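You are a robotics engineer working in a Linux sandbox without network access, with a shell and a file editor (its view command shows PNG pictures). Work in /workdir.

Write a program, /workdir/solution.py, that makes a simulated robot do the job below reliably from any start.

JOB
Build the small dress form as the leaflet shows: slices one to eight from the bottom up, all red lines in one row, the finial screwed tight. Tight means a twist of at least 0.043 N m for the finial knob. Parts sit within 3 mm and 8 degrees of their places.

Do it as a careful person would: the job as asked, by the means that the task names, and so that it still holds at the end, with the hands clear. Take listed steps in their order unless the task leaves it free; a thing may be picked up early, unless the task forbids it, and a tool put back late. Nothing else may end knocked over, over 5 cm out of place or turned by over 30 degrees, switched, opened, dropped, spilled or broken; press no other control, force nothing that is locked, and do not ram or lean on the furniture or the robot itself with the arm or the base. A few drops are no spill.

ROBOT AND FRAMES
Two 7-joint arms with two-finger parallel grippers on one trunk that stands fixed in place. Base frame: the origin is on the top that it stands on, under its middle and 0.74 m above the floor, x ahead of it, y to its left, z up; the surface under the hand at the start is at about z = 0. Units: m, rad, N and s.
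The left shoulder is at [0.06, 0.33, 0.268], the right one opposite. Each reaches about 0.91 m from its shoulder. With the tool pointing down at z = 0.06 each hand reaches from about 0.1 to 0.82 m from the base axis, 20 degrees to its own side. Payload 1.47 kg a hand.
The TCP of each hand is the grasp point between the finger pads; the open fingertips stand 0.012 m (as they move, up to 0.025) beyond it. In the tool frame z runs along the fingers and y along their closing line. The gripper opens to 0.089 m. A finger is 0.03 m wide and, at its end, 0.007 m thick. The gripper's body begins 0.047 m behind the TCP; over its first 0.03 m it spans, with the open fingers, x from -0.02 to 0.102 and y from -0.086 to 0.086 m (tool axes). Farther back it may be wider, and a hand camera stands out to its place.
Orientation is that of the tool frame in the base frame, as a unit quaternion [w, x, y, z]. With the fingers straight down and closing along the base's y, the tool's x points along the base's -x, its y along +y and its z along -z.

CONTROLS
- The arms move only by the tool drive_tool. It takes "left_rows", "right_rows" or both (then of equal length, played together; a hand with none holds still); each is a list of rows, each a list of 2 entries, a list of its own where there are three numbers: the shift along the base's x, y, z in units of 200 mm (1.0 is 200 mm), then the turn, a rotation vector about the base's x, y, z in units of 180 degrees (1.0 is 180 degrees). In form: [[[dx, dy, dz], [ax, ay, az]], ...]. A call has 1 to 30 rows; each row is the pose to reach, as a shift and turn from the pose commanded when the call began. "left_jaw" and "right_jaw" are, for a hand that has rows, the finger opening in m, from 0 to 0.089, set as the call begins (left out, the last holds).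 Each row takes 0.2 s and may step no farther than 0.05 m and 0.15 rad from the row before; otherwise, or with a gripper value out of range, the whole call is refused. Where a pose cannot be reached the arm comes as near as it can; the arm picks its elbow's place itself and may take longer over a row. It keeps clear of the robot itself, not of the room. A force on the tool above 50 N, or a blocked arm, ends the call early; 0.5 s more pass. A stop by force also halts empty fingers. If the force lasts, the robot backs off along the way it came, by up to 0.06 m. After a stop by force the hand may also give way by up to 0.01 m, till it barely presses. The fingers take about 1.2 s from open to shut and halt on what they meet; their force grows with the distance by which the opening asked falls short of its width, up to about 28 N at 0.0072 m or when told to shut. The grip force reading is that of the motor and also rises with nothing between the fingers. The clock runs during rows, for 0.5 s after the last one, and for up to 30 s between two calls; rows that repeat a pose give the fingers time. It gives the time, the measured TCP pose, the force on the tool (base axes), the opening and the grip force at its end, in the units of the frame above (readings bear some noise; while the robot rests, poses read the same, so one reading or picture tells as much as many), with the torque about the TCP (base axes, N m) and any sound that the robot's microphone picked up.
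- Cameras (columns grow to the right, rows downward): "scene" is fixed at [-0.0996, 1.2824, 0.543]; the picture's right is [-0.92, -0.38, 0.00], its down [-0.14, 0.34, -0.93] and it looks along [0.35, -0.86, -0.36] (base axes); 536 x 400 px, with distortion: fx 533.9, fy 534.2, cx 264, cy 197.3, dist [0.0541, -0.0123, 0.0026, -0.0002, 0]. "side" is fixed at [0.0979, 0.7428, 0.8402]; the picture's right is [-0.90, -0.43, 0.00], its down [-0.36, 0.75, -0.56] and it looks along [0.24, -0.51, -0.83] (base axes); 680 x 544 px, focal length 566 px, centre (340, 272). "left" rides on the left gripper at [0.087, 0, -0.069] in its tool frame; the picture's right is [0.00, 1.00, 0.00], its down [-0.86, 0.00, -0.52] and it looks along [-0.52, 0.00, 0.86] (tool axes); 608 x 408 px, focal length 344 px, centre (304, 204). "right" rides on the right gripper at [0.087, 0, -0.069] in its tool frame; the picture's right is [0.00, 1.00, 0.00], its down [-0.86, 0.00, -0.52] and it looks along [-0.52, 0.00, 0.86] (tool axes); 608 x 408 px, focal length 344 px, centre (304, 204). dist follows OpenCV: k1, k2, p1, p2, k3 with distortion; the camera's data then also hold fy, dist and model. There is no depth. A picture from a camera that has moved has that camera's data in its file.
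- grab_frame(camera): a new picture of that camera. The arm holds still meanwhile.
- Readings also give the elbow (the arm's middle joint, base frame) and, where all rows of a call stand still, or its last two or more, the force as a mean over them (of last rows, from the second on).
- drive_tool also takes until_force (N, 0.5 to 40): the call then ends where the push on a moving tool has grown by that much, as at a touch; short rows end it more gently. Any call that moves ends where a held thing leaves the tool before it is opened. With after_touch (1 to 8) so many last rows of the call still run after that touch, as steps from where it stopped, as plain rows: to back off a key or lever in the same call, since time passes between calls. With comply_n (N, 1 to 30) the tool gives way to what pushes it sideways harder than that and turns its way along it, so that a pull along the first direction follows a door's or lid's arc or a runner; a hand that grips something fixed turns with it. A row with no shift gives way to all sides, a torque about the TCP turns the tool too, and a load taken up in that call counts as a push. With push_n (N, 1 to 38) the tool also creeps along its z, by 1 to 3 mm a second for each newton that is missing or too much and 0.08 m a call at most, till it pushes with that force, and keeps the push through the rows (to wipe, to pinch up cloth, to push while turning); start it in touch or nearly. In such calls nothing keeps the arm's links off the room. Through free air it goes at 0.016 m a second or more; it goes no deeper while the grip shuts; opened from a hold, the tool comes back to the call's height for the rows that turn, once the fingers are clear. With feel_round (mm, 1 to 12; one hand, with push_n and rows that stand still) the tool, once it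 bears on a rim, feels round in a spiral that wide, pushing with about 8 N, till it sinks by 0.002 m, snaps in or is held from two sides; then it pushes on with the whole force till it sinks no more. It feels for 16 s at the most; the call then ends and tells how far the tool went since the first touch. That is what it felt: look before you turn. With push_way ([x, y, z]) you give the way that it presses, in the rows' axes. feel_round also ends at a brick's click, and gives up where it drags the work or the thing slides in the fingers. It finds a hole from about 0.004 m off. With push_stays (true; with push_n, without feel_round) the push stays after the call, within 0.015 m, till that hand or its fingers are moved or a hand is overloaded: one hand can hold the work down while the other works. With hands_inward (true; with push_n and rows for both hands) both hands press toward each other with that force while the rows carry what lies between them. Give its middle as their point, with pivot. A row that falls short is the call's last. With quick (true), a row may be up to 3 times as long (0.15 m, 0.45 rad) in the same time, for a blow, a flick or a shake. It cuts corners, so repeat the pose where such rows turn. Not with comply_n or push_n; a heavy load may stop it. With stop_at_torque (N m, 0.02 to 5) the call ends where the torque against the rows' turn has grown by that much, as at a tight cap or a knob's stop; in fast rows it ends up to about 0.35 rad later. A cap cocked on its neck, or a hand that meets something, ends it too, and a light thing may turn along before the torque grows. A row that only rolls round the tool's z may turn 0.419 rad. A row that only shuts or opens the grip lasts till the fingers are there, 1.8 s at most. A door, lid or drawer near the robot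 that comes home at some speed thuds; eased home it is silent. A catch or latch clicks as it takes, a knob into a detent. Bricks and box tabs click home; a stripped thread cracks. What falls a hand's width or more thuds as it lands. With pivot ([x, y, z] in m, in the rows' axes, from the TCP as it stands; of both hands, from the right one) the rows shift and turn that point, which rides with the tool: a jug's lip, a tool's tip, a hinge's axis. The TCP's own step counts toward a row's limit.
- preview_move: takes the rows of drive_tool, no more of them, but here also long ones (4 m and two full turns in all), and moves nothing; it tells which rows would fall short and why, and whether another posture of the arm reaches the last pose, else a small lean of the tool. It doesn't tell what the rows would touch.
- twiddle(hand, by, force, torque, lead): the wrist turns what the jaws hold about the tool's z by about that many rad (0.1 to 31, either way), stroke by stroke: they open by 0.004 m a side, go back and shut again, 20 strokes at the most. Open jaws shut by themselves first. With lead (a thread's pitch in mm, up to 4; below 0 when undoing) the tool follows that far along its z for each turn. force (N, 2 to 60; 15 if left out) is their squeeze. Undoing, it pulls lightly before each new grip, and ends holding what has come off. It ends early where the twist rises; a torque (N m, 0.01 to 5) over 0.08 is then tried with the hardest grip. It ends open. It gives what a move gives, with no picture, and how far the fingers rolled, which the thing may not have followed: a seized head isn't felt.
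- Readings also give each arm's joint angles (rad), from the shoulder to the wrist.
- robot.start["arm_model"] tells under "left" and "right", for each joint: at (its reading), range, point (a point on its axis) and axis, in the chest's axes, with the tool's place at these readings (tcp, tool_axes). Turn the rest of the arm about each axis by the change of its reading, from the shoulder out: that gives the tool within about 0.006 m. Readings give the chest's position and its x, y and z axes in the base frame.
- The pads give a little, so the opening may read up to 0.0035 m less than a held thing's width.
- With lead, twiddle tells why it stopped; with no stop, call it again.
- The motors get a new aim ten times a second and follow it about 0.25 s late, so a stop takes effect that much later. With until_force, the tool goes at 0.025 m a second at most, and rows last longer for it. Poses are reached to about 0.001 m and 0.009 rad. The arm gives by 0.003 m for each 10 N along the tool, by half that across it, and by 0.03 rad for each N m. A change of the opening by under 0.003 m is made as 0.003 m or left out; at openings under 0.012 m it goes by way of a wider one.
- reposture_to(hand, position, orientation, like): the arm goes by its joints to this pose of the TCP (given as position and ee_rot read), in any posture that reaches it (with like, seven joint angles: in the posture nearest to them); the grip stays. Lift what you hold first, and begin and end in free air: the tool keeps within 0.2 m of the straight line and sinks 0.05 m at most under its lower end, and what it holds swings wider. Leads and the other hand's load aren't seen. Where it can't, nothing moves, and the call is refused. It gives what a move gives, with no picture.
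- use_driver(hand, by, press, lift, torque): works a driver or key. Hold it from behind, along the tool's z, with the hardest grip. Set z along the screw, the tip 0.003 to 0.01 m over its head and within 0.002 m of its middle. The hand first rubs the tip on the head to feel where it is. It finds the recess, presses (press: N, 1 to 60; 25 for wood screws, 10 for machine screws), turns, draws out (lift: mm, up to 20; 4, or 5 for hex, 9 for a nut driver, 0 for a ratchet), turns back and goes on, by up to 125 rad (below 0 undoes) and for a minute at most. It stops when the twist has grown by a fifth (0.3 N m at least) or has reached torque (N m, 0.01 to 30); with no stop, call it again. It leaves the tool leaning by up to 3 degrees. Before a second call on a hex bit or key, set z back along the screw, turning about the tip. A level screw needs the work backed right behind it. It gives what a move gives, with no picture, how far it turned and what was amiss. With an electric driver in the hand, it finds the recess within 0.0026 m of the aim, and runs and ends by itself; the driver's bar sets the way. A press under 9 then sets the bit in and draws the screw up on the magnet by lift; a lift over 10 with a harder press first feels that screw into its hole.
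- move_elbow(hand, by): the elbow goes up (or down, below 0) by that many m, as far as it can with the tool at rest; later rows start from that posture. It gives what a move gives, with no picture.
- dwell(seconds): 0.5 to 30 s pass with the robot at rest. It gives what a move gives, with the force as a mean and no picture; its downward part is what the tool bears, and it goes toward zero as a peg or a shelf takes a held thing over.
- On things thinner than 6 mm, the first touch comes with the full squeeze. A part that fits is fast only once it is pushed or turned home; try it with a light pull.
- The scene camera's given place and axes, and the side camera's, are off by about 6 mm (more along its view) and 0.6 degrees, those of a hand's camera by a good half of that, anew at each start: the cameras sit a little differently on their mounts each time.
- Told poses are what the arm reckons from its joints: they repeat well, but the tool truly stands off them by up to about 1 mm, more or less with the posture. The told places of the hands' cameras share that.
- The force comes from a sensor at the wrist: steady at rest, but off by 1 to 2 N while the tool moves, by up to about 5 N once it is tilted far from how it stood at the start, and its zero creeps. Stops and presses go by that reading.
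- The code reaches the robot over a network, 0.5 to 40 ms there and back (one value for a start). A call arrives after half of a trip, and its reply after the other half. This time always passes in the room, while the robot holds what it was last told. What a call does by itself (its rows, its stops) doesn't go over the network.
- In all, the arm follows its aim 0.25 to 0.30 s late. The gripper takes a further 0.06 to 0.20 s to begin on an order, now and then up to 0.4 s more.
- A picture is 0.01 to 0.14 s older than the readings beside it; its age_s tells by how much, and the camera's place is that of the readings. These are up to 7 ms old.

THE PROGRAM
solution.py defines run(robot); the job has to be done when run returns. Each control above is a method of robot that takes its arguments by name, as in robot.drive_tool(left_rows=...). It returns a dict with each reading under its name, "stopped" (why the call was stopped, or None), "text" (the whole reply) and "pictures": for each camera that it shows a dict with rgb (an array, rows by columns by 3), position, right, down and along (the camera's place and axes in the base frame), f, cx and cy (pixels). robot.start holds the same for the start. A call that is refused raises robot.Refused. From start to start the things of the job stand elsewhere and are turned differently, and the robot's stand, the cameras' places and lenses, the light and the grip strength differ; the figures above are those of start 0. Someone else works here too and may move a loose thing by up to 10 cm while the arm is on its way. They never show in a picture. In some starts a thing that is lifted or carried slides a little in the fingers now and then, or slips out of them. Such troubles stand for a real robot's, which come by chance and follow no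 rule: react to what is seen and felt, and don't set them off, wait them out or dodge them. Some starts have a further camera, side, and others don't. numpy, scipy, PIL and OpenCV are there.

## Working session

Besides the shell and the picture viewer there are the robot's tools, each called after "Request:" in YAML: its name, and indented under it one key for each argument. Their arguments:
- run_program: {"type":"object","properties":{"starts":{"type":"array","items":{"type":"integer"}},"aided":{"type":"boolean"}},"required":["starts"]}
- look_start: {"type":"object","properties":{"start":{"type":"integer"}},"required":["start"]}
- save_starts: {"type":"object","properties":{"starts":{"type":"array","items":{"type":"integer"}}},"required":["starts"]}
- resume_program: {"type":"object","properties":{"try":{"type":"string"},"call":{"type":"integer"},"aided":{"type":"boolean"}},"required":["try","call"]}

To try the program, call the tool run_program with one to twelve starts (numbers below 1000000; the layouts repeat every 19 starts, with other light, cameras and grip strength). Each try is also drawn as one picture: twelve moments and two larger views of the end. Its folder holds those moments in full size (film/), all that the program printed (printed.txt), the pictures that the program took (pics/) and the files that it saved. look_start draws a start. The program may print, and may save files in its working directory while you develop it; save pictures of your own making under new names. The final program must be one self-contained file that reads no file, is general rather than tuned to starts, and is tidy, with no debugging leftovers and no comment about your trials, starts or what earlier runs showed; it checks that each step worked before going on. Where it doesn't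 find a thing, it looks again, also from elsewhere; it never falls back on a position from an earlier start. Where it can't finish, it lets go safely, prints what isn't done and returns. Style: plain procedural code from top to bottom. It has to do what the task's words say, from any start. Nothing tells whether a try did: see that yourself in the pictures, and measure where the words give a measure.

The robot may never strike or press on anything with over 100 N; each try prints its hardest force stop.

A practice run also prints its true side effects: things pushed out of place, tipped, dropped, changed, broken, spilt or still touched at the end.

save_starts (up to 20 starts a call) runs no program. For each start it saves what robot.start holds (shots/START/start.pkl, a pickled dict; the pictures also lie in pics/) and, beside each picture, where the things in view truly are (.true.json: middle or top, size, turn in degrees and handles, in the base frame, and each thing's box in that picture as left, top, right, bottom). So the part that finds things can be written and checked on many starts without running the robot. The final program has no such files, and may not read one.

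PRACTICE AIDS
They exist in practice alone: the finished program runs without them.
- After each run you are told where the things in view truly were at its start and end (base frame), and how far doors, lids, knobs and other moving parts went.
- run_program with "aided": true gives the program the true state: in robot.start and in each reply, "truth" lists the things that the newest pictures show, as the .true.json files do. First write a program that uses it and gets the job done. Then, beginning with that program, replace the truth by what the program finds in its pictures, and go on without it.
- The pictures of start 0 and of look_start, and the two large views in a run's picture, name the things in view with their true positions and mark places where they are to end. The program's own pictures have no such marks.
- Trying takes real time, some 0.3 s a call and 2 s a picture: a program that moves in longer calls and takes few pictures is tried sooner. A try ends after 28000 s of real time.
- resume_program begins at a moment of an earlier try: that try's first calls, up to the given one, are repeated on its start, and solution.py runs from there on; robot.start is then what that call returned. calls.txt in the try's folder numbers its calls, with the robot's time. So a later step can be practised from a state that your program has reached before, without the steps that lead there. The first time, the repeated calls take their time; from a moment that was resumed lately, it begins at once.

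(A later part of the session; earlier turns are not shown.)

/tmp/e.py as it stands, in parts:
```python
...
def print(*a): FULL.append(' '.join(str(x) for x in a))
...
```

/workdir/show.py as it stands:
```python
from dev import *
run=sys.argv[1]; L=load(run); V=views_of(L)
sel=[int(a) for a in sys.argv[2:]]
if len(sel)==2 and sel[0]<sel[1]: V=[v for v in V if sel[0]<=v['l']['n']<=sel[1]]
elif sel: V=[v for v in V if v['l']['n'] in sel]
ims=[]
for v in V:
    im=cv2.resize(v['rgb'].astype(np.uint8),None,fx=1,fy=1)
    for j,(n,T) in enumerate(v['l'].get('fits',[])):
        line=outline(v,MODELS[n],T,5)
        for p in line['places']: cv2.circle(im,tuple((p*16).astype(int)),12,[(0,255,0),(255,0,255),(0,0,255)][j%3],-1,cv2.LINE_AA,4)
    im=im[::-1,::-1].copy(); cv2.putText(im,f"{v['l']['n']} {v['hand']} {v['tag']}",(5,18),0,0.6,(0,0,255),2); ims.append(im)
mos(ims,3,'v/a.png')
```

Request:
run_program:
  starts: [71,87,88,89,90,91,92,93,94,95,96,97]

```text
start 71: the program ran to its end; ended at 803 s after 510 calls; force stops 0; side effects: none; picture: runs/028_start71/film.png
truly, at the start (base frame, m): dress form foot middle [0.254, 0.015, 0.015], turned 24.0 degrees; turned stem middle [0.054, -0.158, 0.018], turned -131.0 degrees; oval plate middle [0.172, 0.173, 0.016], turned -90.0 degrees; thigh slice middle [0.277, -0.164, 0.019], turned -89.0 degrees; hip slice middle [0.345, 0.297, 0.019], turned -97.0 degrees; high hip slice middle [0.357, -0.292, 0.019], turned -84.0 degrees; waist slice middle [0.242, 0.148, 0.019], turned -90.0 degrees; midriff slice middle [0.267, -0.288, 0.019], turned -87.0 degrees; bust slice middle [0.068, 0.197, 0.013], turned 18.0 degrees; chest slice middle [0.357, -0.168, 0.019], turned -91.0 degrees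; shoulder slice middle [0.2, 0.29, 0.019], turned -142.0 degrees; neck block middle [0.315, 0.182, 0.018], turned 114.0 degrees; finial knob middle [0.168, -0.203, 0.017], turned -51.0 degrees; dress form leaflet middle [0.529, -0.001, 0.133], turned -89.0 degrees; stem tray middle [0.273, -0.226, 0.005], turned -93.0 degrees; slice tray middle [0.257, 0.235, 0.005], turned -90.0 degrees
truly, at the end (base frame, m): dress form foot middle [0.254, 0.015, 0.015], turned 24.0 degrees; turned stem middle [0.254, 0.015, 0.036], turned -156.0 degrees; oval plate middle [0.254, 0.016, 0.056], turned 24.0 degrees; thigh slice middle [0.254, 0.018, 0.071], turned 24.0 degrees; hip slice middle [0.255, 0.017, 0.089], turned 24.0 degrees; high hip slice middle [0.255, 0.017, 0.107], turned 24.0 degrees; waist slice middle [0.256, 0.015, 0.124], turned 25.0 degrees; midriff slice middle [0.257, 0.012, 0.142], turned 25.0 degrees; bust slice middle [0.258, 0.011, 0.16], turned 25.0 degrees; chest slice middle [0.258, 0.011, 0.178], turned 23.0 degrees; shoulder slice middle [0.257, 0.015, 0.196], turned 21.0 degrees; neck block middle [0.256, 0.015, 0.213], turned 22.0 degrees; finial knob middle [0.256, 0.015, 0.228], turned -30.0 degrees; yellow t-shirt middle [0.241, 0.557, 0.032], its own corners (two of the hem, then the upper outer ends) [[0.237, 0.636, 0.001], [0.245, 0.564, 0.001], [0.143, 0.508, 0.001], [0.318, 0.612, 0.001]], the middle of its top edge [0.218, 0.473, 0.005], 20% lying open; stem tray middle [0.273, -0.226, 0.005], turned -93.0 degrees; slice tray middle [0.257, 0.235, 0.005], turned -90.0 degrees
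#151 t197 press_home right slice 1 -> False
#182 t248 press_home left slice 2 -> False
#296 t390 press_home left slice 6 -> False
The dress form is built and its finial is tight. t804 calls 510 cpu 31 lower 39 left tool 0 travel fails 0 leant 0 staged 4

start 87: the program ran to its end; ended at 627 s after 386 calls; force stops 0; side effects: none; picture: runs/028_start87/film.png
truly, at the start (base frame, m): dress form foot middle [0.33, 0.102, 0.015], turned -100.0 degrees; turned stem middle [0.255, -0.055, 0.024], turned -90.0 degrees; oval plate middle [0.272, 0.273, 0.016], turned -90.0 degrees; thigh slice middle [0.34, -0.081, 0.019], turned -104.0 degrees; hip slice middle [0.445, 0.397, 0.019], turned -97.0 degrees; high hip slice middle [0.429, -0.179, 0.019], turned -81.0 degrees; waist slice middle [0.356, 0.273, 0.019], turned -93.0 degrees; midriff slice middle [0.338, -0.179, 0.019], turned -84.0 degrees; bust slice middle [0.183, 0.39, 0.013], turned -20.0 degrees; chest slice middle [0.423, -0.055, 0.019], turned -88.0 degrees; shoulder slice middle [0.356, 0.397, 0.019], turned -82.0 degrees; neck block middle [0.43, 0.279, 0.018], turned 66.0 degrees; finial knob middle [0.23, -0.165, 0.017], turned -117.0 degrees; stem tray middle [0.341, -0.117, 0.005], turned -90.0 degrees; dress form leaflet middle [0.618, 0.129, 0.133], turned -92.0 degrees; slice tray middle [0.357, 0.335, 0.005], turned -90.0 degrees
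truly, at the end (base frame, m): dress form foot middle [0.33, 0.102, 0.015], turned -100.0 degrees; turned stem middle [0.33, 0.102, 0.036], turned -101.0 degrees; oval plate middle [0.331, 0.102, 0.056], turned -101.0 degrees; thigh slice middle [0.332, 0.101, 0.071], turned -101.0 degrees; hip slice middle [0.332, 0.102, 0.089], turned -101.0 degrees; high hip slice middle [0.331, 0.102, 0.107], turned -101.0 degrees; waist slice middle [0.329, 0.102, 0.124], turned -100.0 degrees; midriff slice middle [0.327, 0.102, 0.142], turned -100.0 degrees; bust slice middle [0.326, 0.102, 0.16], turned -100.0 degrees; chest slice middle [0.326, 0.102, 0.178], turned -100.0 degrees; shoulder slice middle [0.329, 0.101, 0.196], turned -102.0 degrees; neck block middle [0.33, 0.101, 0.213], turned -10.0 degrees; finial knob middle [0.33, 0.101, 0.228], turned -70.0 degrees; yellow t-shirt middle [0.341, 0.657, 0.032], its own corners (two of the hem, then the upper outer ends) [[0.337, 0.736, 0.001], [0.345, 0.664, 0.001], [0.243, 0.608, 0.001], [0.418, 0.712, 0.001]], the middle of its top edge [0.318, 0.573, 0.005], 20% lying open; slice tray middle [0.357, 0.335, 0.005], turned -90.0 degrees; stem tray middle [0.341, -0.117, 0.005], turned -90.0 degrees
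The dress form is built and its finial is tight. t627 calls 386 cpu 23 lower 20 left tool 0 travel fails 0 leant 0 staged 1

start 88: the program ran to its end; ended at 657 s after 388 calls; force stops 0; side effects: none; picture: runs/028_start88/film.png
truly, at the start (base frame, m): dress form foot middle [0.351, 0.104, 0.015], turned -163.0 degrees; turned stem middle [0.138, -0.04, 0.018], turned -145.0 degrees; oval plate middle [0.272, 0.273, 0.016], turned -90.0 degrees; thigh slice middle [0.282, -0.101, 0.019], turned -74.0 degrees; hip slice middle [0.445, 0.397, 0.019], turned -97.0 degrees; high hip slice middle [0.444, -0.177, 0.019], turned -81.0 degrees; waist slice middle [0.361, 0.249, 0.019], turned -25.0 degrees; midriff slice middle [0.354, -0.209, 0.019], turned -152.0 degrees; bust slice middle [0.266, 0.398, 0.019], turned -99.0 degrees; chest slice middle [0.438, -0.053, 0.019], turned -88.0 degrees; shoulder slice middle [0.356, 0.397, 0.019], turned -82.0 degrees; neck block middle [0.442, 0.307, 0.018], turned -44.0 degrees; finial knob middle [0.436, -0.264, 0.011], turned 54.0 degrees; dress form leaflet middle [0.616, 0.085, 0.133], turned -87.0 degrees; stem tray middle [0.357, -0.115, 0.005], turned -90.0 degrees; slice tray middle [0.357, 0.335, 0.005], turned -90.0 degrees
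truly, at the end (base frame, m): dress form foot middle [0.351, 0.104, 0.015], turned -163.0 degrees; turned stem middle [0.351, 0.104, 0.036], turned -163.0 degrees; oval plate middle [0.352, 0.104, 0.056], turned -163.0 degrees; thigh slice middle [0.352, 0.103, 0.071], turned -162.0 degrees; hip slice middle [0.351, 0.103, 0.089], turned -163.0 degrees; high hip slice middle [0.351, 0.104, 0.107], turned -162.0 degrees; waist slice middle [0.35, 0.106, 0.124], turned -162.0 degrees; midriff slice middle [0.35, 0.108, 0.142], turned -162.0 degrees; bust slice middle [0.35, 0.11, 0.16], turned -162.0 degrees; chest slice middle [0.35, 0.11, 0.178], turned -164.0 degrees; shoulder slice middle [0.351, 0.106, 0.196], turned -165.0 degrees; neck block middle [0.351, 0.106, 0.213], turned -74.0 degrees; finial knob middle [0.351, 0.106, 0.228], turned 68.0 degrees; yellow t-shirt middle [0.341, 0.657, 0.032], its own corners (two of the hem, then the upper outer ends) [[0.337, 0.736, 0.001], [0.345, 0.664, 0.001], [0.243, 0.608, 0.001], [0.418, 0.712, 0.001]], the middle of its top edge [0.318, 0.573, 0.005], 20% lying open; slice tray middle [0.357, 0.335, 0.005], turned -90.0 degrees; stem tray middle [0.357, -0.115, 0.005], turned -90.0 degrees
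#278 t357 set_on left slice 8 -> False
The dress form is built and its finial is tight. t657 calls 388 cpu 33 lower 15 left tool 1 travel fails 1 leant 0 staged 0

start 89: the program ran to its end; ended at 717 s after 438 calls; force stops 0; side effects: none; picture: runs/028_start89/film.png
truly, at the start (base frame, m): dress form foot middle [0.351, 0.014, 0.015], turned -15.0 degrees; turned stem middle [0.145, -0.104, 0.018], turned 161.0 degrees; oval plate middle [0.266, 0.173, 0.016], turned -88.0 degrees; thigh slice middle [0.376, -0.184, 0.019], turned -91.0 degrees; hip slice middle [0.436, 0.301, 0.019], turned -95.0 degrees; high hip slice middle [0.449, -0.283, 0.019], turned 161.0 degrees; waist slice middle [0.37, 0.166, 0.019], turned 170.0 degrees; midriff slice middle [0.343, -0.279, 0.019], turned 115.0 degrees; bust slice middle [0.184, 0.286, 0.013], turned 74.0 degrees; chest slice middle [0.455, -0.192, 0.019], turned -93.0 degrees; shoulder slice middle [0.347, 0.299, 0.019], turned -80.0 degrees; neck block middle [0.437, 0.178, 0.018], turned -89.0 degrees; finial knob middle [0.278, -0.232, 0.017], turned 123.0 degrees; stem tray middle [0.368, -0.246, 0.005], turned -95.0 degrees; dress form leaflet middle [0.626, 0.009, 0.133], turned -90.0 degrees; slice tray middle [0.35, 0.237, 0.005], turned -89.0 degrees
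truly, at the end (base frame, m): dress form foot middle [0.351, 0.014, 0.015], turned -15.0 degrees; turned stem middle [0.351, 0.014, 0.036], turned 166.0 degrees; oval plate middle [0.352, 0.015, 0.056], turned -14.0 degrees; thigh slice middle [0.353, 0.017, 0.071], turned -14.0 degrees; hip slice middle [0.353, 0.017, 0.089], turned -14.0 degrees; high hip slice middle [0.353, 0.016, 0.107], turned -14.0 degrees; waist slice middle [0.353, 0.014, 0.124], turned -14.0 degrees; midriff slice middle [0.353, 0.011, 0.142], turned -14.0 degrees; bust slice middle [0.352, 0.009, 0.16], turned -13.0 degrees; chest slice middle [0.353, 0.009, 0.178], turned -13.0 degrees; shoulder slice middle [0.354, 0.012, 0.196], turned -15.0 degrees; neck block middle [0.354, 0.013, 0.213], turned 165.0 degrees; finial knob middle [0.354, 0.013, 0.228], turned -167.0 degrees; yellow t-shirt middle [0.341, 0.557, 0.032], its own corners (two of the hem, then the upper outer ends) [[0.337, 0.636, 0.001], [0.345, 0.564, 0.001], [0.243, 0.508, 0.001], [0.418, 0.612, 0.001]], the middle of its top edge [0.318, 0.473, 0.005], 20% lying open; stem tray middle [0.368, -0.246, 0.005], turned -95.0 degrees; slice tray middle [0.35, 0.237, 0.005], turned -89.0 degrees
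#250 t328 press_home left slice 6 -> False
The dress form is built and its finial is tight. t717 calls 438 cpu 23 lower 34 left tool 0 travel fails 0 leant 0 staged 1

start 90: the program ran to its end; ended at 771 s after 472 calls; force stops 0; side effects: none; picture: runs/028_start90/film.png
truly, at the start (base frame, m): dress form foot middle [0.254, 0.015, 0.015], turned 24.0 degrees; turned stem middle [0.054, -0.158, 0.018], turned -131.0 degrees; oval plate middle [0.172, 0.173, 0.016], turned -90.0 degrees; thigh slice middle [0.277, -0.164, 0.019], turned -89.0 degrees; hip slice middle [0.345, 0.297, 0.019], turned -97.0 degrees; high hip slice middle [0.357, -0.292, 0.019], turned -84.0 degrees; waist slice middle [0.242, 0.148, 0.019], turned -90.0 degrees; midriff slice middle [0.267, -0.288, 0.019], turned -87.0 degrees; bust slice middle [0.068, 0.197, 0.013], turned 18.0 degrees; chest slice middle [0.357, -0.168, 0.019], turned -91.0 degrees; shoulder slice middle [0.201, 0.29, 0.019], turned -142.0 degrees; neck block middle [0.315, 0.182, 0.018], turned 114.0 degrees; finial knob middle [0.167, -0.203, 0.017], turned -51.0 degrees; dress form leaflet middle [0.529, -0.001, 0.133], turned -89.0 degrees; stem tray middle [0.273, -0.226, 0.005], turned -93.0 degrees; slice tray middle [0.257, 0.235, 0.005], turned -90.0 degrees
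truly, at the end (base frame, m): dress form foot middle [0.254, 0.015, 0.015], turned 24.0 degrees; turned stem middle [0.254, 0.015, 0.036], turned -157.0 degrees; oval plate middle [0.254, 0.017, 0.056], turned 23.0 degrees; thigh slice middle [0.253, 0.018, 0.071], turned 23.0 degrees; hip slice middle [0.253, 0.017, 0.089], turned 23.0 degrees; high hip slice middle [0.253, 0.017, 0.107], turned 23.0 degrees; waist slice middle [0.254, 0.015, 0.124], turned 24.0 degrees; midriff slice middle [0.255, 0.013, 0.142], turned 24.0 degrees; bust slice middle [0.256, 0.012, 0.16], turned 24.0 degrees; chest slice middle [0.256, 0.012, 0.178], turned 22.0 degrees; shoulder slice middle [0.255, 0.016, 0.196], turned 20.0 degrees; neck block middle [0.255, 0.017, 0.213], turned 21.0 degrees; finial knob middle [0.255, 0.017, 0.228], turned 0.0 degrees; yellow t-shirt middle [0.241, 0.557, 0.032], its own corners (two of the hem, then the upper outer ends) [[0.237, 0.636, 0.001], [0.245, 0.564, 0.001], [0.143, 0.508, 0.001], [0.318, 0.612, 0.001]], the middle of its top edge [0.218, 0.473, 0.005], 20% lying open; stem tray middle [0.273, -0.226, 0.005], turned -93.0 degrees; slice tray middle [0.257, 0.235, 0.005], turned -90.0 degrees
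#136 t183 press_home right slice 1 -> False
#308 t392 grasp left slice 8 -> None
#346 t453 grasp left neck block -> None
The dress form is built and its finial is tight. t772 calls 472 cpu 48 lower 28 left tool 0 travel fails 0 leant 0 staged 3

start 91: the program ran to its end; ended at 842 s after 513 calls; force stops 0; side effects: none; picture: runs/028_start91/film.png
truly, at the start (base frame, m): dress form foot middle [0.345, 0.114, 0.015], turned 8.0 degrees; turned stem middle [0.271, -0.053, 0.024], turned -90.0 degrees; oval plate middle [0.272, 0.273, 0.016], turned -90.0 degrees; thigh slice middle [0.359, -0.053, 0.019], turned -86.0 degrees; hip slice middle [0.445, 0.397, 0.019], turned -97.0 degrees; high hip slice middle [0.338, -0.145, 0.019], turned -15.0 degrees; waist slice middle [0.353, 0.248, 0.019], turned 176.0 degrees; midriff slice middle [0.248, -0.268, 0.013], turned 174.0 degrees; bust slice middle [0.285, 0.428, 0.019], turned 178.0 degrees; chest slice middle [0.458, -0.141, 0.019], turned 96.0 degrees; shoulder slice middle [0.144, 0.44, 0.013], turned -126.0 degrees; neck block middle [0.414, 0.282, 0.018], turned 89.0 degrees; finial knob middle [0.314, -0.269, 0.011], turned -121.0 degrees; stem tray middle [0.357, -0.115, 0.005], turned -90.0 degrees; dress form leaflet middle [0.625, 0.07, 0.133], turned -89.0 degrees; slice tray middle [0.357, 0.335, 0.005], turned -90.0 degrees
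truly, at the end (base frame, m): dress form foot middle [0.345, 0.114, 0.015], turned 8.0 degrees; turned stem middle [0.345, 0.114, 0.036], turned -81.0 degrees; oval plate middle [0.346, 0.115, 0.056], turned 8.0 degrees; thigh slice middle [0.345, 0.116, 0.071], turned 6.0 degrees; hip slice middle [0.346, 0.116, 0.089], turned 6.0 degrees; high hip slice middle [0.346, 0.116, 0.107], turned 6.0 degrees; waist slice middle [0.347, 0.114, 0.124], turned 7.0 degrees; midriff slice middle [0.347, 0.112, 0.142], turned 8.0 degrees; bust slice middle [0.348, 0.11, 0.16], turned 8.0 degrees; chest slice middle [0.348, 0.11, 0.178], turned 6.0 degrees; shoulder slice middle [0.347, 0.114, 0.196], turned 5.0 degrees; neck block middle [0.347, 0.114, 0.213], turned 6.0 degrees; finial knob middle [0.347, 0.114, 0.228], turned -145.0 degrees; yellow t-shirt middle [0.341, 0.657, 0.032], its own corners (two of the hem, then the upper outer ends) [[0.337, 0.736, 0.001], [0.345, 0.664, 0.001], [0.243, 0.608, 0.001], [0.418, 0.712, 0.001]], the middle of its top edge [0.318, 0.573, 0.005], 20% lying open; stem tray middle [0.357, -0.115, 0.005], turned -90.0 degrees; slice tray middle [0.357, 0.335, 0.005], turned -90.0 degrees
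#308 t393 put_down left slice 8 -> None
#329 t422 set_on left slice 8 -> False
#377 t505 hand_over right slice 8 -> (left,[-0.000 0.000 0.044 y90 t180])
The dress form is built and its finial is tight. t842 calls 513 cpu 56 lower 27 left tool 3 travel fails 2 leant 0 staged 3

start 92: the program ran to its end; ended at 718 s after 438 calls; force stops 0; side effects: none; picture: runs/028_start92/film.png
truly, at the start (base frame, m): dress form foot middle [0.316, 0.217, 0.015], turned -69.0 degrees; turned stem middle [0.127, 0.042, 0.018], turned 119.0 degrees; oval plate middle [0.272, 0.373, 0.016], turned -90.0 degrees; thigh slice middle [0.359, 0.047, 0.019], turned -86.0 degrees; hip slice middle [0.445, 0.497, 0.019], turned -97.0 degrees; high hip slice middle [0.265, -0.068, 0.019], turned -40.0 degrees; waist slice middle [0.356, 0.373, 0.019], turned -93.0 degrees; midriff slice middle [0.354, -0.077, 0.019], turned -84.0 degrees; bust slice middle [0.146, 0.455, 0.013], turned 78.0 degrees; chest slice middle [0.45, -0.012, 0.019], turned 119.0 degrees; shoulder slice middle [0.356, 0.497, 0.019], turned -82.0 degrees; neck block middle [0.443, 0.373, 0.018], turned -90.0 degrees; finial knob middle [0.326, -0.159, 0.011], turned -170.0 degrees; slice tray middle [0.357, 0.435, 0.005], turned -90.0 degrees; dress form leaflet middle [0.617, 0.224, 0.133], turned -91.0 degrees; stem tray middle [0.357, -0.015, 0.005], turned -90.0 degrees
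truly, at the end (base frame, m): dress form foot middle [0.317, 0.217, 0.015], turned -69.0 degrees; turned stem middle [0.316, 0.217, 0.036], turned 111.0 degrees; oval plate middle [0.317, 0.217, 0.056], turned -68.0 degrees; thigh slice middle [0.319, 0.218, 0.071], turned -68.0 degrees; hip slice middle [0.318, 0.218, 0.089], turned -69.0 degrees; high hip slice middle [0.318, 0.218, 0.107], turned -68.0 degrees; waist slice middle [0.316, 0.217, 0.124], turned -68.0 degrees; midriff slice middle [0.314, 0.216, 0.142], turned -68.0 degrees; bust slice middle [0.313, 0.215, 0.16], turned -69.0 degrees; chest slice middle [0.313, 0.215, 0.178], turned -69.0 degrees; shoulder slice middle [0.316, 0.217, 0.196], turned -70.0 degrees; neck block middle [0.317, 0.217, 0.213], turned -159.0 degrees; finial knob middle [0.317, 0.217, 0.228], turned -176.0 degrees; yellow t-shirt middle [0.341, 0.757, 0.032], its own corners (two of the hem, then the upper outer ends) [[0.337, 0.836, 0.001], [0.345, 0.764, 0.001], [0.243, 0.708, 0.001], [0.418, 0.812, 0.001]], the middle of its top edge [0.318, 0.673, 0.005], 20% lying open; slice tray middle [0.357, 0.435, 0.005], turned -90.0 degrees; stem tray middle [0.357, -0.015, 0.005], turned -90.0 degrees
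#76 t99 grasp right stem -> None
The dress form is built and its finial is tight. t718 calls 438 cpu 31 lower 27 left tool 0 travel fails 0 leant 0 staged 2

start 93: the program ran to its end; ended at 702 s after 426 calls; force stops 0; side effects: none; picture: runs/028_start93/film.png
truly, at the start (base frame, m): dress form foot middle [0.333, 0.169, 0.015], turned 106.0 degrees; turned stem middle [0.201, -0.003, 0.024], turned -89.0 degrees; oval plate middle [0.222, 0.323, 0.016], turned -90.0 degrees; thigh slice middle [0.284, -0.01, 0.019], turned 2.0 degrees; hip slice middle [0.395, 0.447, 0.019], turned -97.0 degrees; high hip slice middle [0.339, -0.15, 0.019], turned 104.0 degrees; waist slice middle [0.31, 0.295, 0.019], turned -108.0 degrees; midriff slice middle [0.208, -0.149, 0.019], turned 59.0 degrees; bust slice middle [0.106, 0.464, 0.013], turned -31.0 degrees; chest slice middle [0.368, -0.002, 0.019], turned -87.0 degrees; shoulder slice middle [0.307, 0.463, 0.019], turned -87.0 degrees; neck block middle [0.399, 0.341, 0.018], turned 7.0 degrees; finial knob middle [0.2, -0.066, 0.017], turned 149.0 degrees; slice tray middle [0.307, 0.385, 0.005], turned -90.0 degrees; dress form leaflet middle [0.566, 0.169, 0.133], turned -90.0 degrees; stem tray middle [0.288, -0.065, 0.005], turned -89.0 degrees
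truly, at the end (base frame, m): dress form foot middle [0.333, 0.169, 0.015], turned 106.0 degrees; turned stem middle [0.334, 0.168, 0.036], turned -73.0 degrees; oval plate middle [0.332, 0.168, 0.056], turned 107.0 degrees; thigh slice middle [0.331, 0.168, 0.071], turned 107.0 degrees; hip slice middle [0.331, 0.168, 0.089], turned 108.0 degrees; high hip slice middle [0.331, 0.168, 0.107], turned 108.0 degrees; waist slice middle [0.333, 0.168, 0.124], turned 108.0 degrees; midriff slice middle [0.335, 0.169, 0.142], turned 108.0 degrees; bust slice middle [0.336, 0.17, 0.16], turned 108.0 degrees; chest slice middle [0.336, 0.17, 0.178], turned 108.0 degrees; shoulder slice middle [0.333, 0.169, 0.196], turned 106.0 degrees; neck block middle [0.332, 0.169, 0.213], turned -73.0 degrees; finial knob middle [0.332, 0.169, 0.228], turned -163.0 degrees; yellow t-shirt middle [0.291, 0.707, 0.032], its own corners (two of the hem, then the upper outer ends) [[0.287, 0.786, 0.001], [0.295, 0.714, 0.001], [0.193, 0.658, 0.001], [0.368, 0.762, 0.001]], the middle of its top edge [0.268, 0.623, 0.005], 20% lying open; slice tray middle [0.307, 0.385, 0.005], turned -90.0 degrees; stem tray middle [0.288, -0.065, 0.005], turned -89.0 degrees
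#393 t618 screw_down left -> False
The dress form is built and its finial is tight. t702 calls 426 cpu 26 lower 22 left tool 0 travel fails 0 leant 0 staged 2

start 94: the program ran to its end; ended at 751 s after 471 calls; force stops 0; side effects: none; picture: runs/028_start94/film.png
truly, at the start (base frame, m): dress form foot middle [0.363, -0.001, 0.015], turned -178.0 degrees; turned stem middle [0.198, -0.158, 0.018], turned 79.0 degrees; oval plate middle [0.272, 0.173, 0.016], turned -90.0 degrees; thigh slice middle [0.371, -0.163, 0.019], turned -82.0 degrees; hip slice middle [0.445, 0.297, 0.019], turned -97.0 degrees; high hip slice middle [0.465, -0.281, 0.019], turned -77.0 degrees; waist slice middle [0.356, 0.173, 0.019], turned -93.0 degrees; midriff slice middle [0.375, -0.287, 0.019], turned -80.0 degrees; bust slice middle [0.154, 0.229, 0.013], turned 8.0 degrees; chest slice middle [0.45, -0.158, 0.019], turned -84.0 degrees; shoulder slice middle [0.356, 0.297, 0.019], turned -82.0 degrees; neck block middle [0.438, 0.143, 0.018], turned -178.0 degrees; finial knob middle [0.296, -0.34, 0.017], turned 19.0 degrees; dress form leaflet middle [0.632, 0.036, 0.133], turned -91.0 degrees; slice tray middle [0.357, 0.235, 0.005], turned -90.0 degrees; stem tray middle [0.373, -0.225, 0.005], turned -86.0 degrees
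truly, at the end (base frame, m): dress form foot middle [0.363, -0.001, 0.015], turned -178.0 degrees; turned stem middle [0.363, -0.001, 0.036], turned 91.0 degrees; oval plate middle [0.363, -0.001, 0.056], turned -178.0 degrees; thigh slice middle [0.363, -0.003, 0.071], turned -178.0 degrees; hip slice middle [0.363, -0.002, 0.089], turned -178.0 degrees; high hip slice middle [0.363, -0.002, 0.107], turned -178.0 degrees; waist slice middle [0.363, 0.0, 0.125], turned -178.0 degrees; midriff slice middle [0.363, 0.003, 0.142], turned -178.0 degrees; bust slice middle [0.363, 0.005, 0.16], turned -178.0 degrees; chest slice middle [0.363, 0.005, 0.178], turned -178.0 degrees; shoulder slice middle [0.34, 0.085, 0.019], turned -137.0 degrees; neck block middle [0.438, 0.143, 0.018], turned -178.0 degrees; finial knob middle [0.296, -0.34, 0.017], turned 19.0 degrees; yellow t-shirt middle [0.341, 0.557, 0.032], its own corners (two of the hem, then the upper outer ends) [[0.337, 0.636, 0.001], [0.345, 0.564, 0.001], [0.243, 0.508, 0.001], [0.418, 0.612, 0.001]], the middle of its top edge [0.318, 0.473, 0.005], 20% lying open; slice tray middle [0.357, 0.235, 0.005], turned -90.0 degrees; stem tray middle [0.373, -0.225, 0.005], turned -86.0 degrees
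#270 t346 set_on right slice 7 -> False
#313 t414 set_on left slice 8 -> False
#327 t442 plan_grip slice 8 -> (None,None,False)
#339 t468 plan_grip slice 8 -> (None,None,False)
#351 t492 plan_grip slice 8 -> (None,None,False)
#363 t519 plan_grip slice 8 -> (None,None,False)
#375 t545 plan_grip slice 8 -> (None,None,False)
#387 t571 plan_grip slice 8 -> (None,None,False)
#399 t596 plan_grip slice 8 -> (None,None,False)
#411 t621 plan_grip slice 8 -> (None,None,False)
#423 t646 plan_grip slice 8 -> (None,None,False)
#435 t672 plan_grip slice 8 -> (None,None,False)
#447 t699 plan_grip slice 8 -> (None,None,False)
#459 t726 plan_grip slice 8 -> (None,None,False)
#471 t751 plan_grip slice 8 -> (None,None,False)
#471 t751 add_part slice 8 -> False
Not done: these parts are not on the form: slice 8, neck block, finial t751 calls 471 cpu 159 lower 10 left tool 2 travel fails 2 leant 0 staged 1

start 95: the program ran to its end; ended at 845 s after 577 calls; force stops 0; side effects: none; picture: runs/028_start95/film.png
truly, at the start (base frame, m): dress form foot middle [0.338, 0.162, 0.015], turned 110.0 degrees; turned stem middle [0.237, 0.002, 0.024], turned -93.0 degrees; oval plate middle [0.222, 0.323, 0.016], turned -90.0 degrees; thigh slice middle [0.325, -0.001, 0.019], turned -89.0 degrees; hip slice middle [0.395, 0.447, 0.019], turned -97.0 degrees; high hip slice middle [0.405, -0.129, 0.019], turned -84.0 degrees; waist slice middle [0.32, 0.321, 0.019], turned 41.0 degrees; midriff slice middle [0.301, -0.222, 0.013], turned 136.0 degrees; bust slice middle [0.216, 0.448, 0.019], turned -99.0 degrees; chest slice middle [0.404, -0.005, 0.019], turned -91.0 degrees; shoulder slice middle [0.079, 0.458, 0.013], turned -35.0 degrees; neck block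 middle [0.327, 0.462, 0.018], turned -56.0 degrees; finial knob middle [0.216, -0.173, 0.017], turned -119.0 degrees; stem tray middle [0.32, -0.063, 0.005], turned -93.0 degrees; slice tray middle [0.307, 0.385, 0.005], turned -90.0 degrees; dress form leaflet middle [0.581, 0.117, 0.133], turned -89.0 degrees
truly, at the end (base frame, m): dress form foot middle [0.338, 0.162, 0.015], turned 110.0 degrees; turned stem middle [0.338, 0.162, 0.036], turned -70.0 degrees; oval plate middle [0.337, 0.161, 0.056], turned 110.0 degrees; thigh slice middle [0.335, 0.161, 0.071], turned 110.0 degrees; hip slice middle [0.336, 0.161, 0.089], turned 110.0 degrees; high hip slice middle [0.337, 0.161, 0.107], turned 110.0 degrees; waist slice middle [0.339, 0.161, 0.124], turned 110.0 degrees; midriff slice middle [0.341, 0.162, 0.142], turned 110.0 degrees; bust slice middle [0.344, 0.163, 0.16], turned 110.0 degrees; chest slice middle [0.344, 0.162, 0.178], turned 110.0 degrees; shoulder slice middle [0.34, 0.161, 0.196], turned 110.0 degrees; neck block middle [0.338, 0.161, 0.213], turned -160.0 degrees; finial knob middle [0.474, 0.11, 0.011], turned -84.0 degrees; yellow t-shirt middle [0.291, 0.707, 0.032], its own corners (two of the hem, then the upper outer ends) [[0.287, 0.786, 0.001], [0.295, 0.714, 0.001], [0.193, 0.658, 0.001], [0.368, 0.762, 0.001]], the middle of its top edge [0.268, 0.623, 0.005], 20% lying open; stem tray middle [0.32, -0.063, 0.005], turned -93.0 degrees; slice tray middle [0.307, 0.385, 0.005], turned -90.0 degrees
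#132 t161 grasp right slice 1 -> None
#344 t437 press_home left slice 8 -> False
#393 t495 set_on right finial -> False
#411 t523 plan_grip finial -> (None,None,False)
#425 t551 plan_grip finial -> (None,None,False)
#439 t578 plan_grip finial -> (None,None,False)
#453 t604 plan_grip finial -> (None,None,False)
#467 t630 plan_grip finial -> (None,None,False)
#481 t657 plan_grip finial -> (None,None,False)
#494 t683 plan_grip finial -> (None,None,False)
#507 t710 plan_grip finial -> (None,None,False)
#521 t736 plan_grip finial -> (None,None,False)
#535 t764 plan_grip finial -> (None,None,False)
#549 t792 plan_grip finial -> (None,None,False)
#563 t818 plan_grip finial -> (None,None,False)
#577 t845 plan_grip finial -> (None,None,False)
#577 t845 add_part finial -> False
Not done: these parts are not on the form: finial t845 calls 577 cpu 152 lower 16 left tool 1 travel fails 1 leant 0 staged 3

start 96: the program ran to its end; ended at 662 s after 388 calls; force stops 0; side effects: none; picture: runs/028_start96/film.png
truly, at the start (base frame, m): dress form foot middle [0.283, -0.095, 0.015], turned -95.0 degrees; turned stem middle [0.262, -0.252, 0.024], turned -98.0 degrees; oval plate middle [0.272, 0.073, 0.016], turned -90.0 degrees; thigh slice middle [0.349, -0.263, 0.019], turned -94.0 degrees; hip slice middle [0.445, 0.197, 0.019], turned -97.0 degrees; high hip slice middle [0.419, -0.379, 0.019], turned 68.0 degrees; waist slice middle [0.356, 0.073, 0.019], turned -93.0 degrees; midriff slice middle [0.328, -0.386, 0.019], turned -92.0 degrees; bust slice middle [0.136, 0.175, 0.013], turned 75.0 degrees; chest slice middle [0.428, -0.274, 0.019], turned -96.0 degrees; shoulder slice middle [0.335, 0.17, 0.019], turned 158.0 degrees; neck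 block middle [0.414, 0.09, 0.018], turned 126.0 degrees; finial knob middle [0.276, -0.351, 0.017], turned 174.0 degrees; dress form leaflet middle [0.616, -0.065, 0.133], turned -89.0 degrees; slice tray middle [0.357, 0.135, 0.005], turned -90.0 degrees; stem tray middle [0.339, -0.325, 0.005], turned -98.0 degrees
truly, at the end (base frame, m): dress form foot middle [0.284, -0.095, 0.015], turned -95.0 degrees; turned stem middle [0.284, -0.095, 0.036], turned -94.0 degrees; oval plate middle [0.285, -0.095, 0.056], turned -94.0 degrees; thigh slice middle [0.286, -0.095, 0.071], turned -94.0 degrees; hip slice middle [0.287, -0.095, 0.089], turned -94.0 degrees; high hip slice middle [0.287, -0.094, 0.107], turned -94.0 degrees; waist slice middle [0.285, -0.094, 0.124], turned -94.0 degrees; midriff slice middle [0.283, -0.094, 0.142], turned -94.0 degrees; bust slice middle [0.281, -0.094, 0.16], turned -94.0 degrees; chest slice middle [0.281, -0.094, 0.178], turned -94.0 degrees; shoulder slice middle [0.285, -0.094, 0.196], turned -96.0 degrees; neck block middle [0.286, -0.095, 0.213], turned 85.0 degrees; finial knob middle [0.286, -0.095, 0.228], turned 168.0 degrees; yellow t-shirt middle [0.341, 0.457, 0.032], its own corners (two of the hem, then the upper outer ends) [[0.337, 0.536, 0.001], [0.345, 0.464, 0.001], [0.243, 0.408, 0.001], [0.418, 0.512, 0.001]], the middle of its top edge [0.318, 0.373, 0.005], 20% lying open; stem tray middle [0.339, -0.325, 0.005], turned -98.0 degrees; slice tray middle [0.357, 0.135, 0.005], turned -90.0 degrees
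#160 t203 grasp right slice 3 -> None
The dress form is built and its finial is tight. t662 calls 388 cpu 35 lower 19 left tool 0 travel fails 0 leant 0 staged 0

start 97: the program ran to its end; ended at 652 s after 392 calls; force stops 0; side effects: none; picture: runs/028_start97/film.png
truly, at the start (base frame, m): dress form foot middle [0.378, 0.207, 0.015], turned 119.0 degrees; turned stem middle [0.162, 0.05, 0.018], turned 171.0 degrees; oval plate middle [0.272, 0.373, 0.016], turned -90.0 degrees; thigh slice middle [0.359, 0.047, 0.019], turned -86.0 degrees; hip slice middle [0.445, 0.497, 0.019], turned -97.0 degrees; high hip slice middle [0.384, -0.078, 0.019], turned 144.0 degrees; waist slice middle [0.356, 0.373, 0.019], turned -93.0 degrees; midriff slice middle [0.275, -0.002, 0.019], turned 127.0 degrees; bust slice middle [0.153, 0.46, 0.013], turned 119.0 degrees; chest slice middle [0.438, 0.047, 0.019], turned -88.0 degrees; shoulder slice middle [0.346, 0.508, 0.019], turned 95.0 degrees; neck block middle [0.458, 0.398, 0.018], turned -50.0 degrees; finial knob middle [0.311, -0.129, 0.017], turned 114.0 degrees; yellow t-shirt middle [0.341, 0.757, 0.032], its own corners (two of the hem, then the upper outer ends) [[0.336, 0.836, 0.001], [0.345, 0.764, 0.001], [0.243, 0.708, 0.001], [0.418, 0.812, 0.001]], the middle of its top edge [0.318, 0.673, 0.005], 20% lying open; stem tray middle [0.357, -0.015, 0.005], turned -90.0 degrees; slice tray middle [0.357, 0.435, 0.005], turned -90.0 degrees
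truly, at the end (base frame, m): dress form foot middle [0.378, 0.207, 0.015], turned 119.0 degrees; turned stem middle [0.378, 0.207, 0.036], turned 120.0 degrees; oval plate middle [0.377, 0.206, 0.056], turned 121.0 degrees; thigh slice middle [0.376, 0.206, 0.071], turned 121.0 degrees; hip slice middle [0.376, 0.206, 0.089], turned 120.0 degrees; high hip slice middle [0.376, 0.206, 0.107], turned 121.0 degrees; waist slice middle [0.378, 0.207, 0.124], turned 120.0 degrees; midriff slice middle [0.38, 0.208, 0.142], turned 120.0 degrees; bust slice middle [0.381, 0.209, 0.16], turned 120.0 degrees; chest slice middle [0.381, 0.209, 0.178], turned 120.0 degrees; shoulder slice middle [0.378, 0.206, 0.196], turned 118.0 degrees; neck block middle [0.377, 0.206, 0.213], turned -150.0 degrees; finial knob middle [0.377, 0.206, 0.228], turned 173.0 degrees; yellow t-shirt middle [0.341, 0.757, 0.032], its own corners (two of the hem, then the upper outer ends) [[0.336, 0.836, 0.001], [0.345, 0.764, 0.001], [0.243, 0.708, 0.001], [0.418, 0.812, 0.001]], the middle of its top edge [0.318, 0.673, 0.005], 20% lying open; slice tray middle [0.357, 0.435, 0.005], turned -90.0 degrees; stem tray middle [0.357, -0.015, 0.005], turned -90.0 degrees
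#211 t271 press_home right slice 5 -> False
The dress form is built and its finial is tight. t652 calls 392 cpu 23 lower 22 left tool 0 travel fails 0 leant 0 staged 1
```

```bash
cd /workdir && export OMP_NUM_THREADS=1 OPENBLAS_NUM_THREADS=1 && python3 show.py 028_start94 316 326 && cp v/a.png v/b.png && python3 show.py 028_start95 396 410 && python3 -c "
from PIL import Image
a,b=Image.open('v/b.png'),Image.open('v/a.png'); c=Image.new('RGB',(a.width,a.height+b.height)); c.paste(a,(0,0)); c.paste(b,(0,a.height)); c=c.resize((c.width*2//3,c.height*2//3)); c.save('v/a.png'); print(c.size)"; grep -E "^#3(0|1)[0-9] |! 3(0|1)" runs/028_start94/full.txt | cut -c1-150 | tail -12; grep -E "^#3(8|9)[0-9] " runs/028_start95/full.txt | cut -c1-150 | tail; for s in 90 92 95 96; do grep -B4 -E "grasp.*None" runs/028_start$s/full.txt | grep -E "measure|grasp" | cut -c1-120; done
```

```text
(1216, 1088)
#304 t402 plan_grip slice 8 -> (left,([0.000 0.000 0.044 y-90 t180],0.0080,.),True)
#304 t402 make_room slice 8 -> False
#304 t402 park right -> True
#306 t404 travel left -> True
#311 t410 grasp left slice 8 -> [-0.000 -0.000 0.044 y-90 t180]
   ! 313 t414 reposture_to heard: thud|stopped (left hand): the held thing left the tool; the commanded pose is now the measured one
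#313 t414 travel left -> False
#313 t414 set_on left slice 8 -> False
#315 t416 park right -> True
#316 t418 travel left -> True
#317 t418 park right -> True
#319 t423 travel left -> True
#384 t482 make_room finial -> False
#384 t482 park left -> True
#386 t485 travel right -> True
#391 t491 grasp right finial -> [-0.007 0.000 0.030 y-180 t180]
#393 t495 travel right -> False
#393 t495 set_on right finial -> False
#395 t497 park left -> True
#396 t499 travel right -> True
#398 t501 travel right -> True
#399 t501 park left -> True
   measure slice 8 [-0.3  0.7  0.7  0.4  0.1 -0.7] edge 0.70 truth 
   measure slice 8 [ 1.5  3.8 -0.4 -0.4 -2.1  7.6] edge 0.10 truth 
#308 t392 grasp left slice 8 -> None
   measure neck block [-0.4  0.5 -3.2 -5.1  1.5  0. ] edge 0.62 truth 
#346 t453 grasp left neck block -> None
   measure stem [-0.2 -0.9 -1.4  0.1  0.7 -0.1] edge 0.54 truth 
   measure stem [ 0.3 -0.3  0.5  1.9  3.2  9.6] edge 0.16 truth 
#76 t99 grasp right stem -> None
   measure slice 1 [-0.6 -0.5 -0.9 -0.5  0.2  0.4] edge 0.71 truth 
   measure slice 1 [ 2.5  4.1  1.4  0.9  0.4 10.6] edge 0.31 truth 
#132 t161 grasp right slice 1 -> None
   measure slice 3 [ 0.1  0.9  1.1 -0.1  0.  -0.1] edge 0.66 truth 
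   measure slice 3 [ -3.1   2.3   0.3  -0.9  -0.9 -10.4] edge 0.15 truth 
#160 t203 grasp right slice 3 -> None
```

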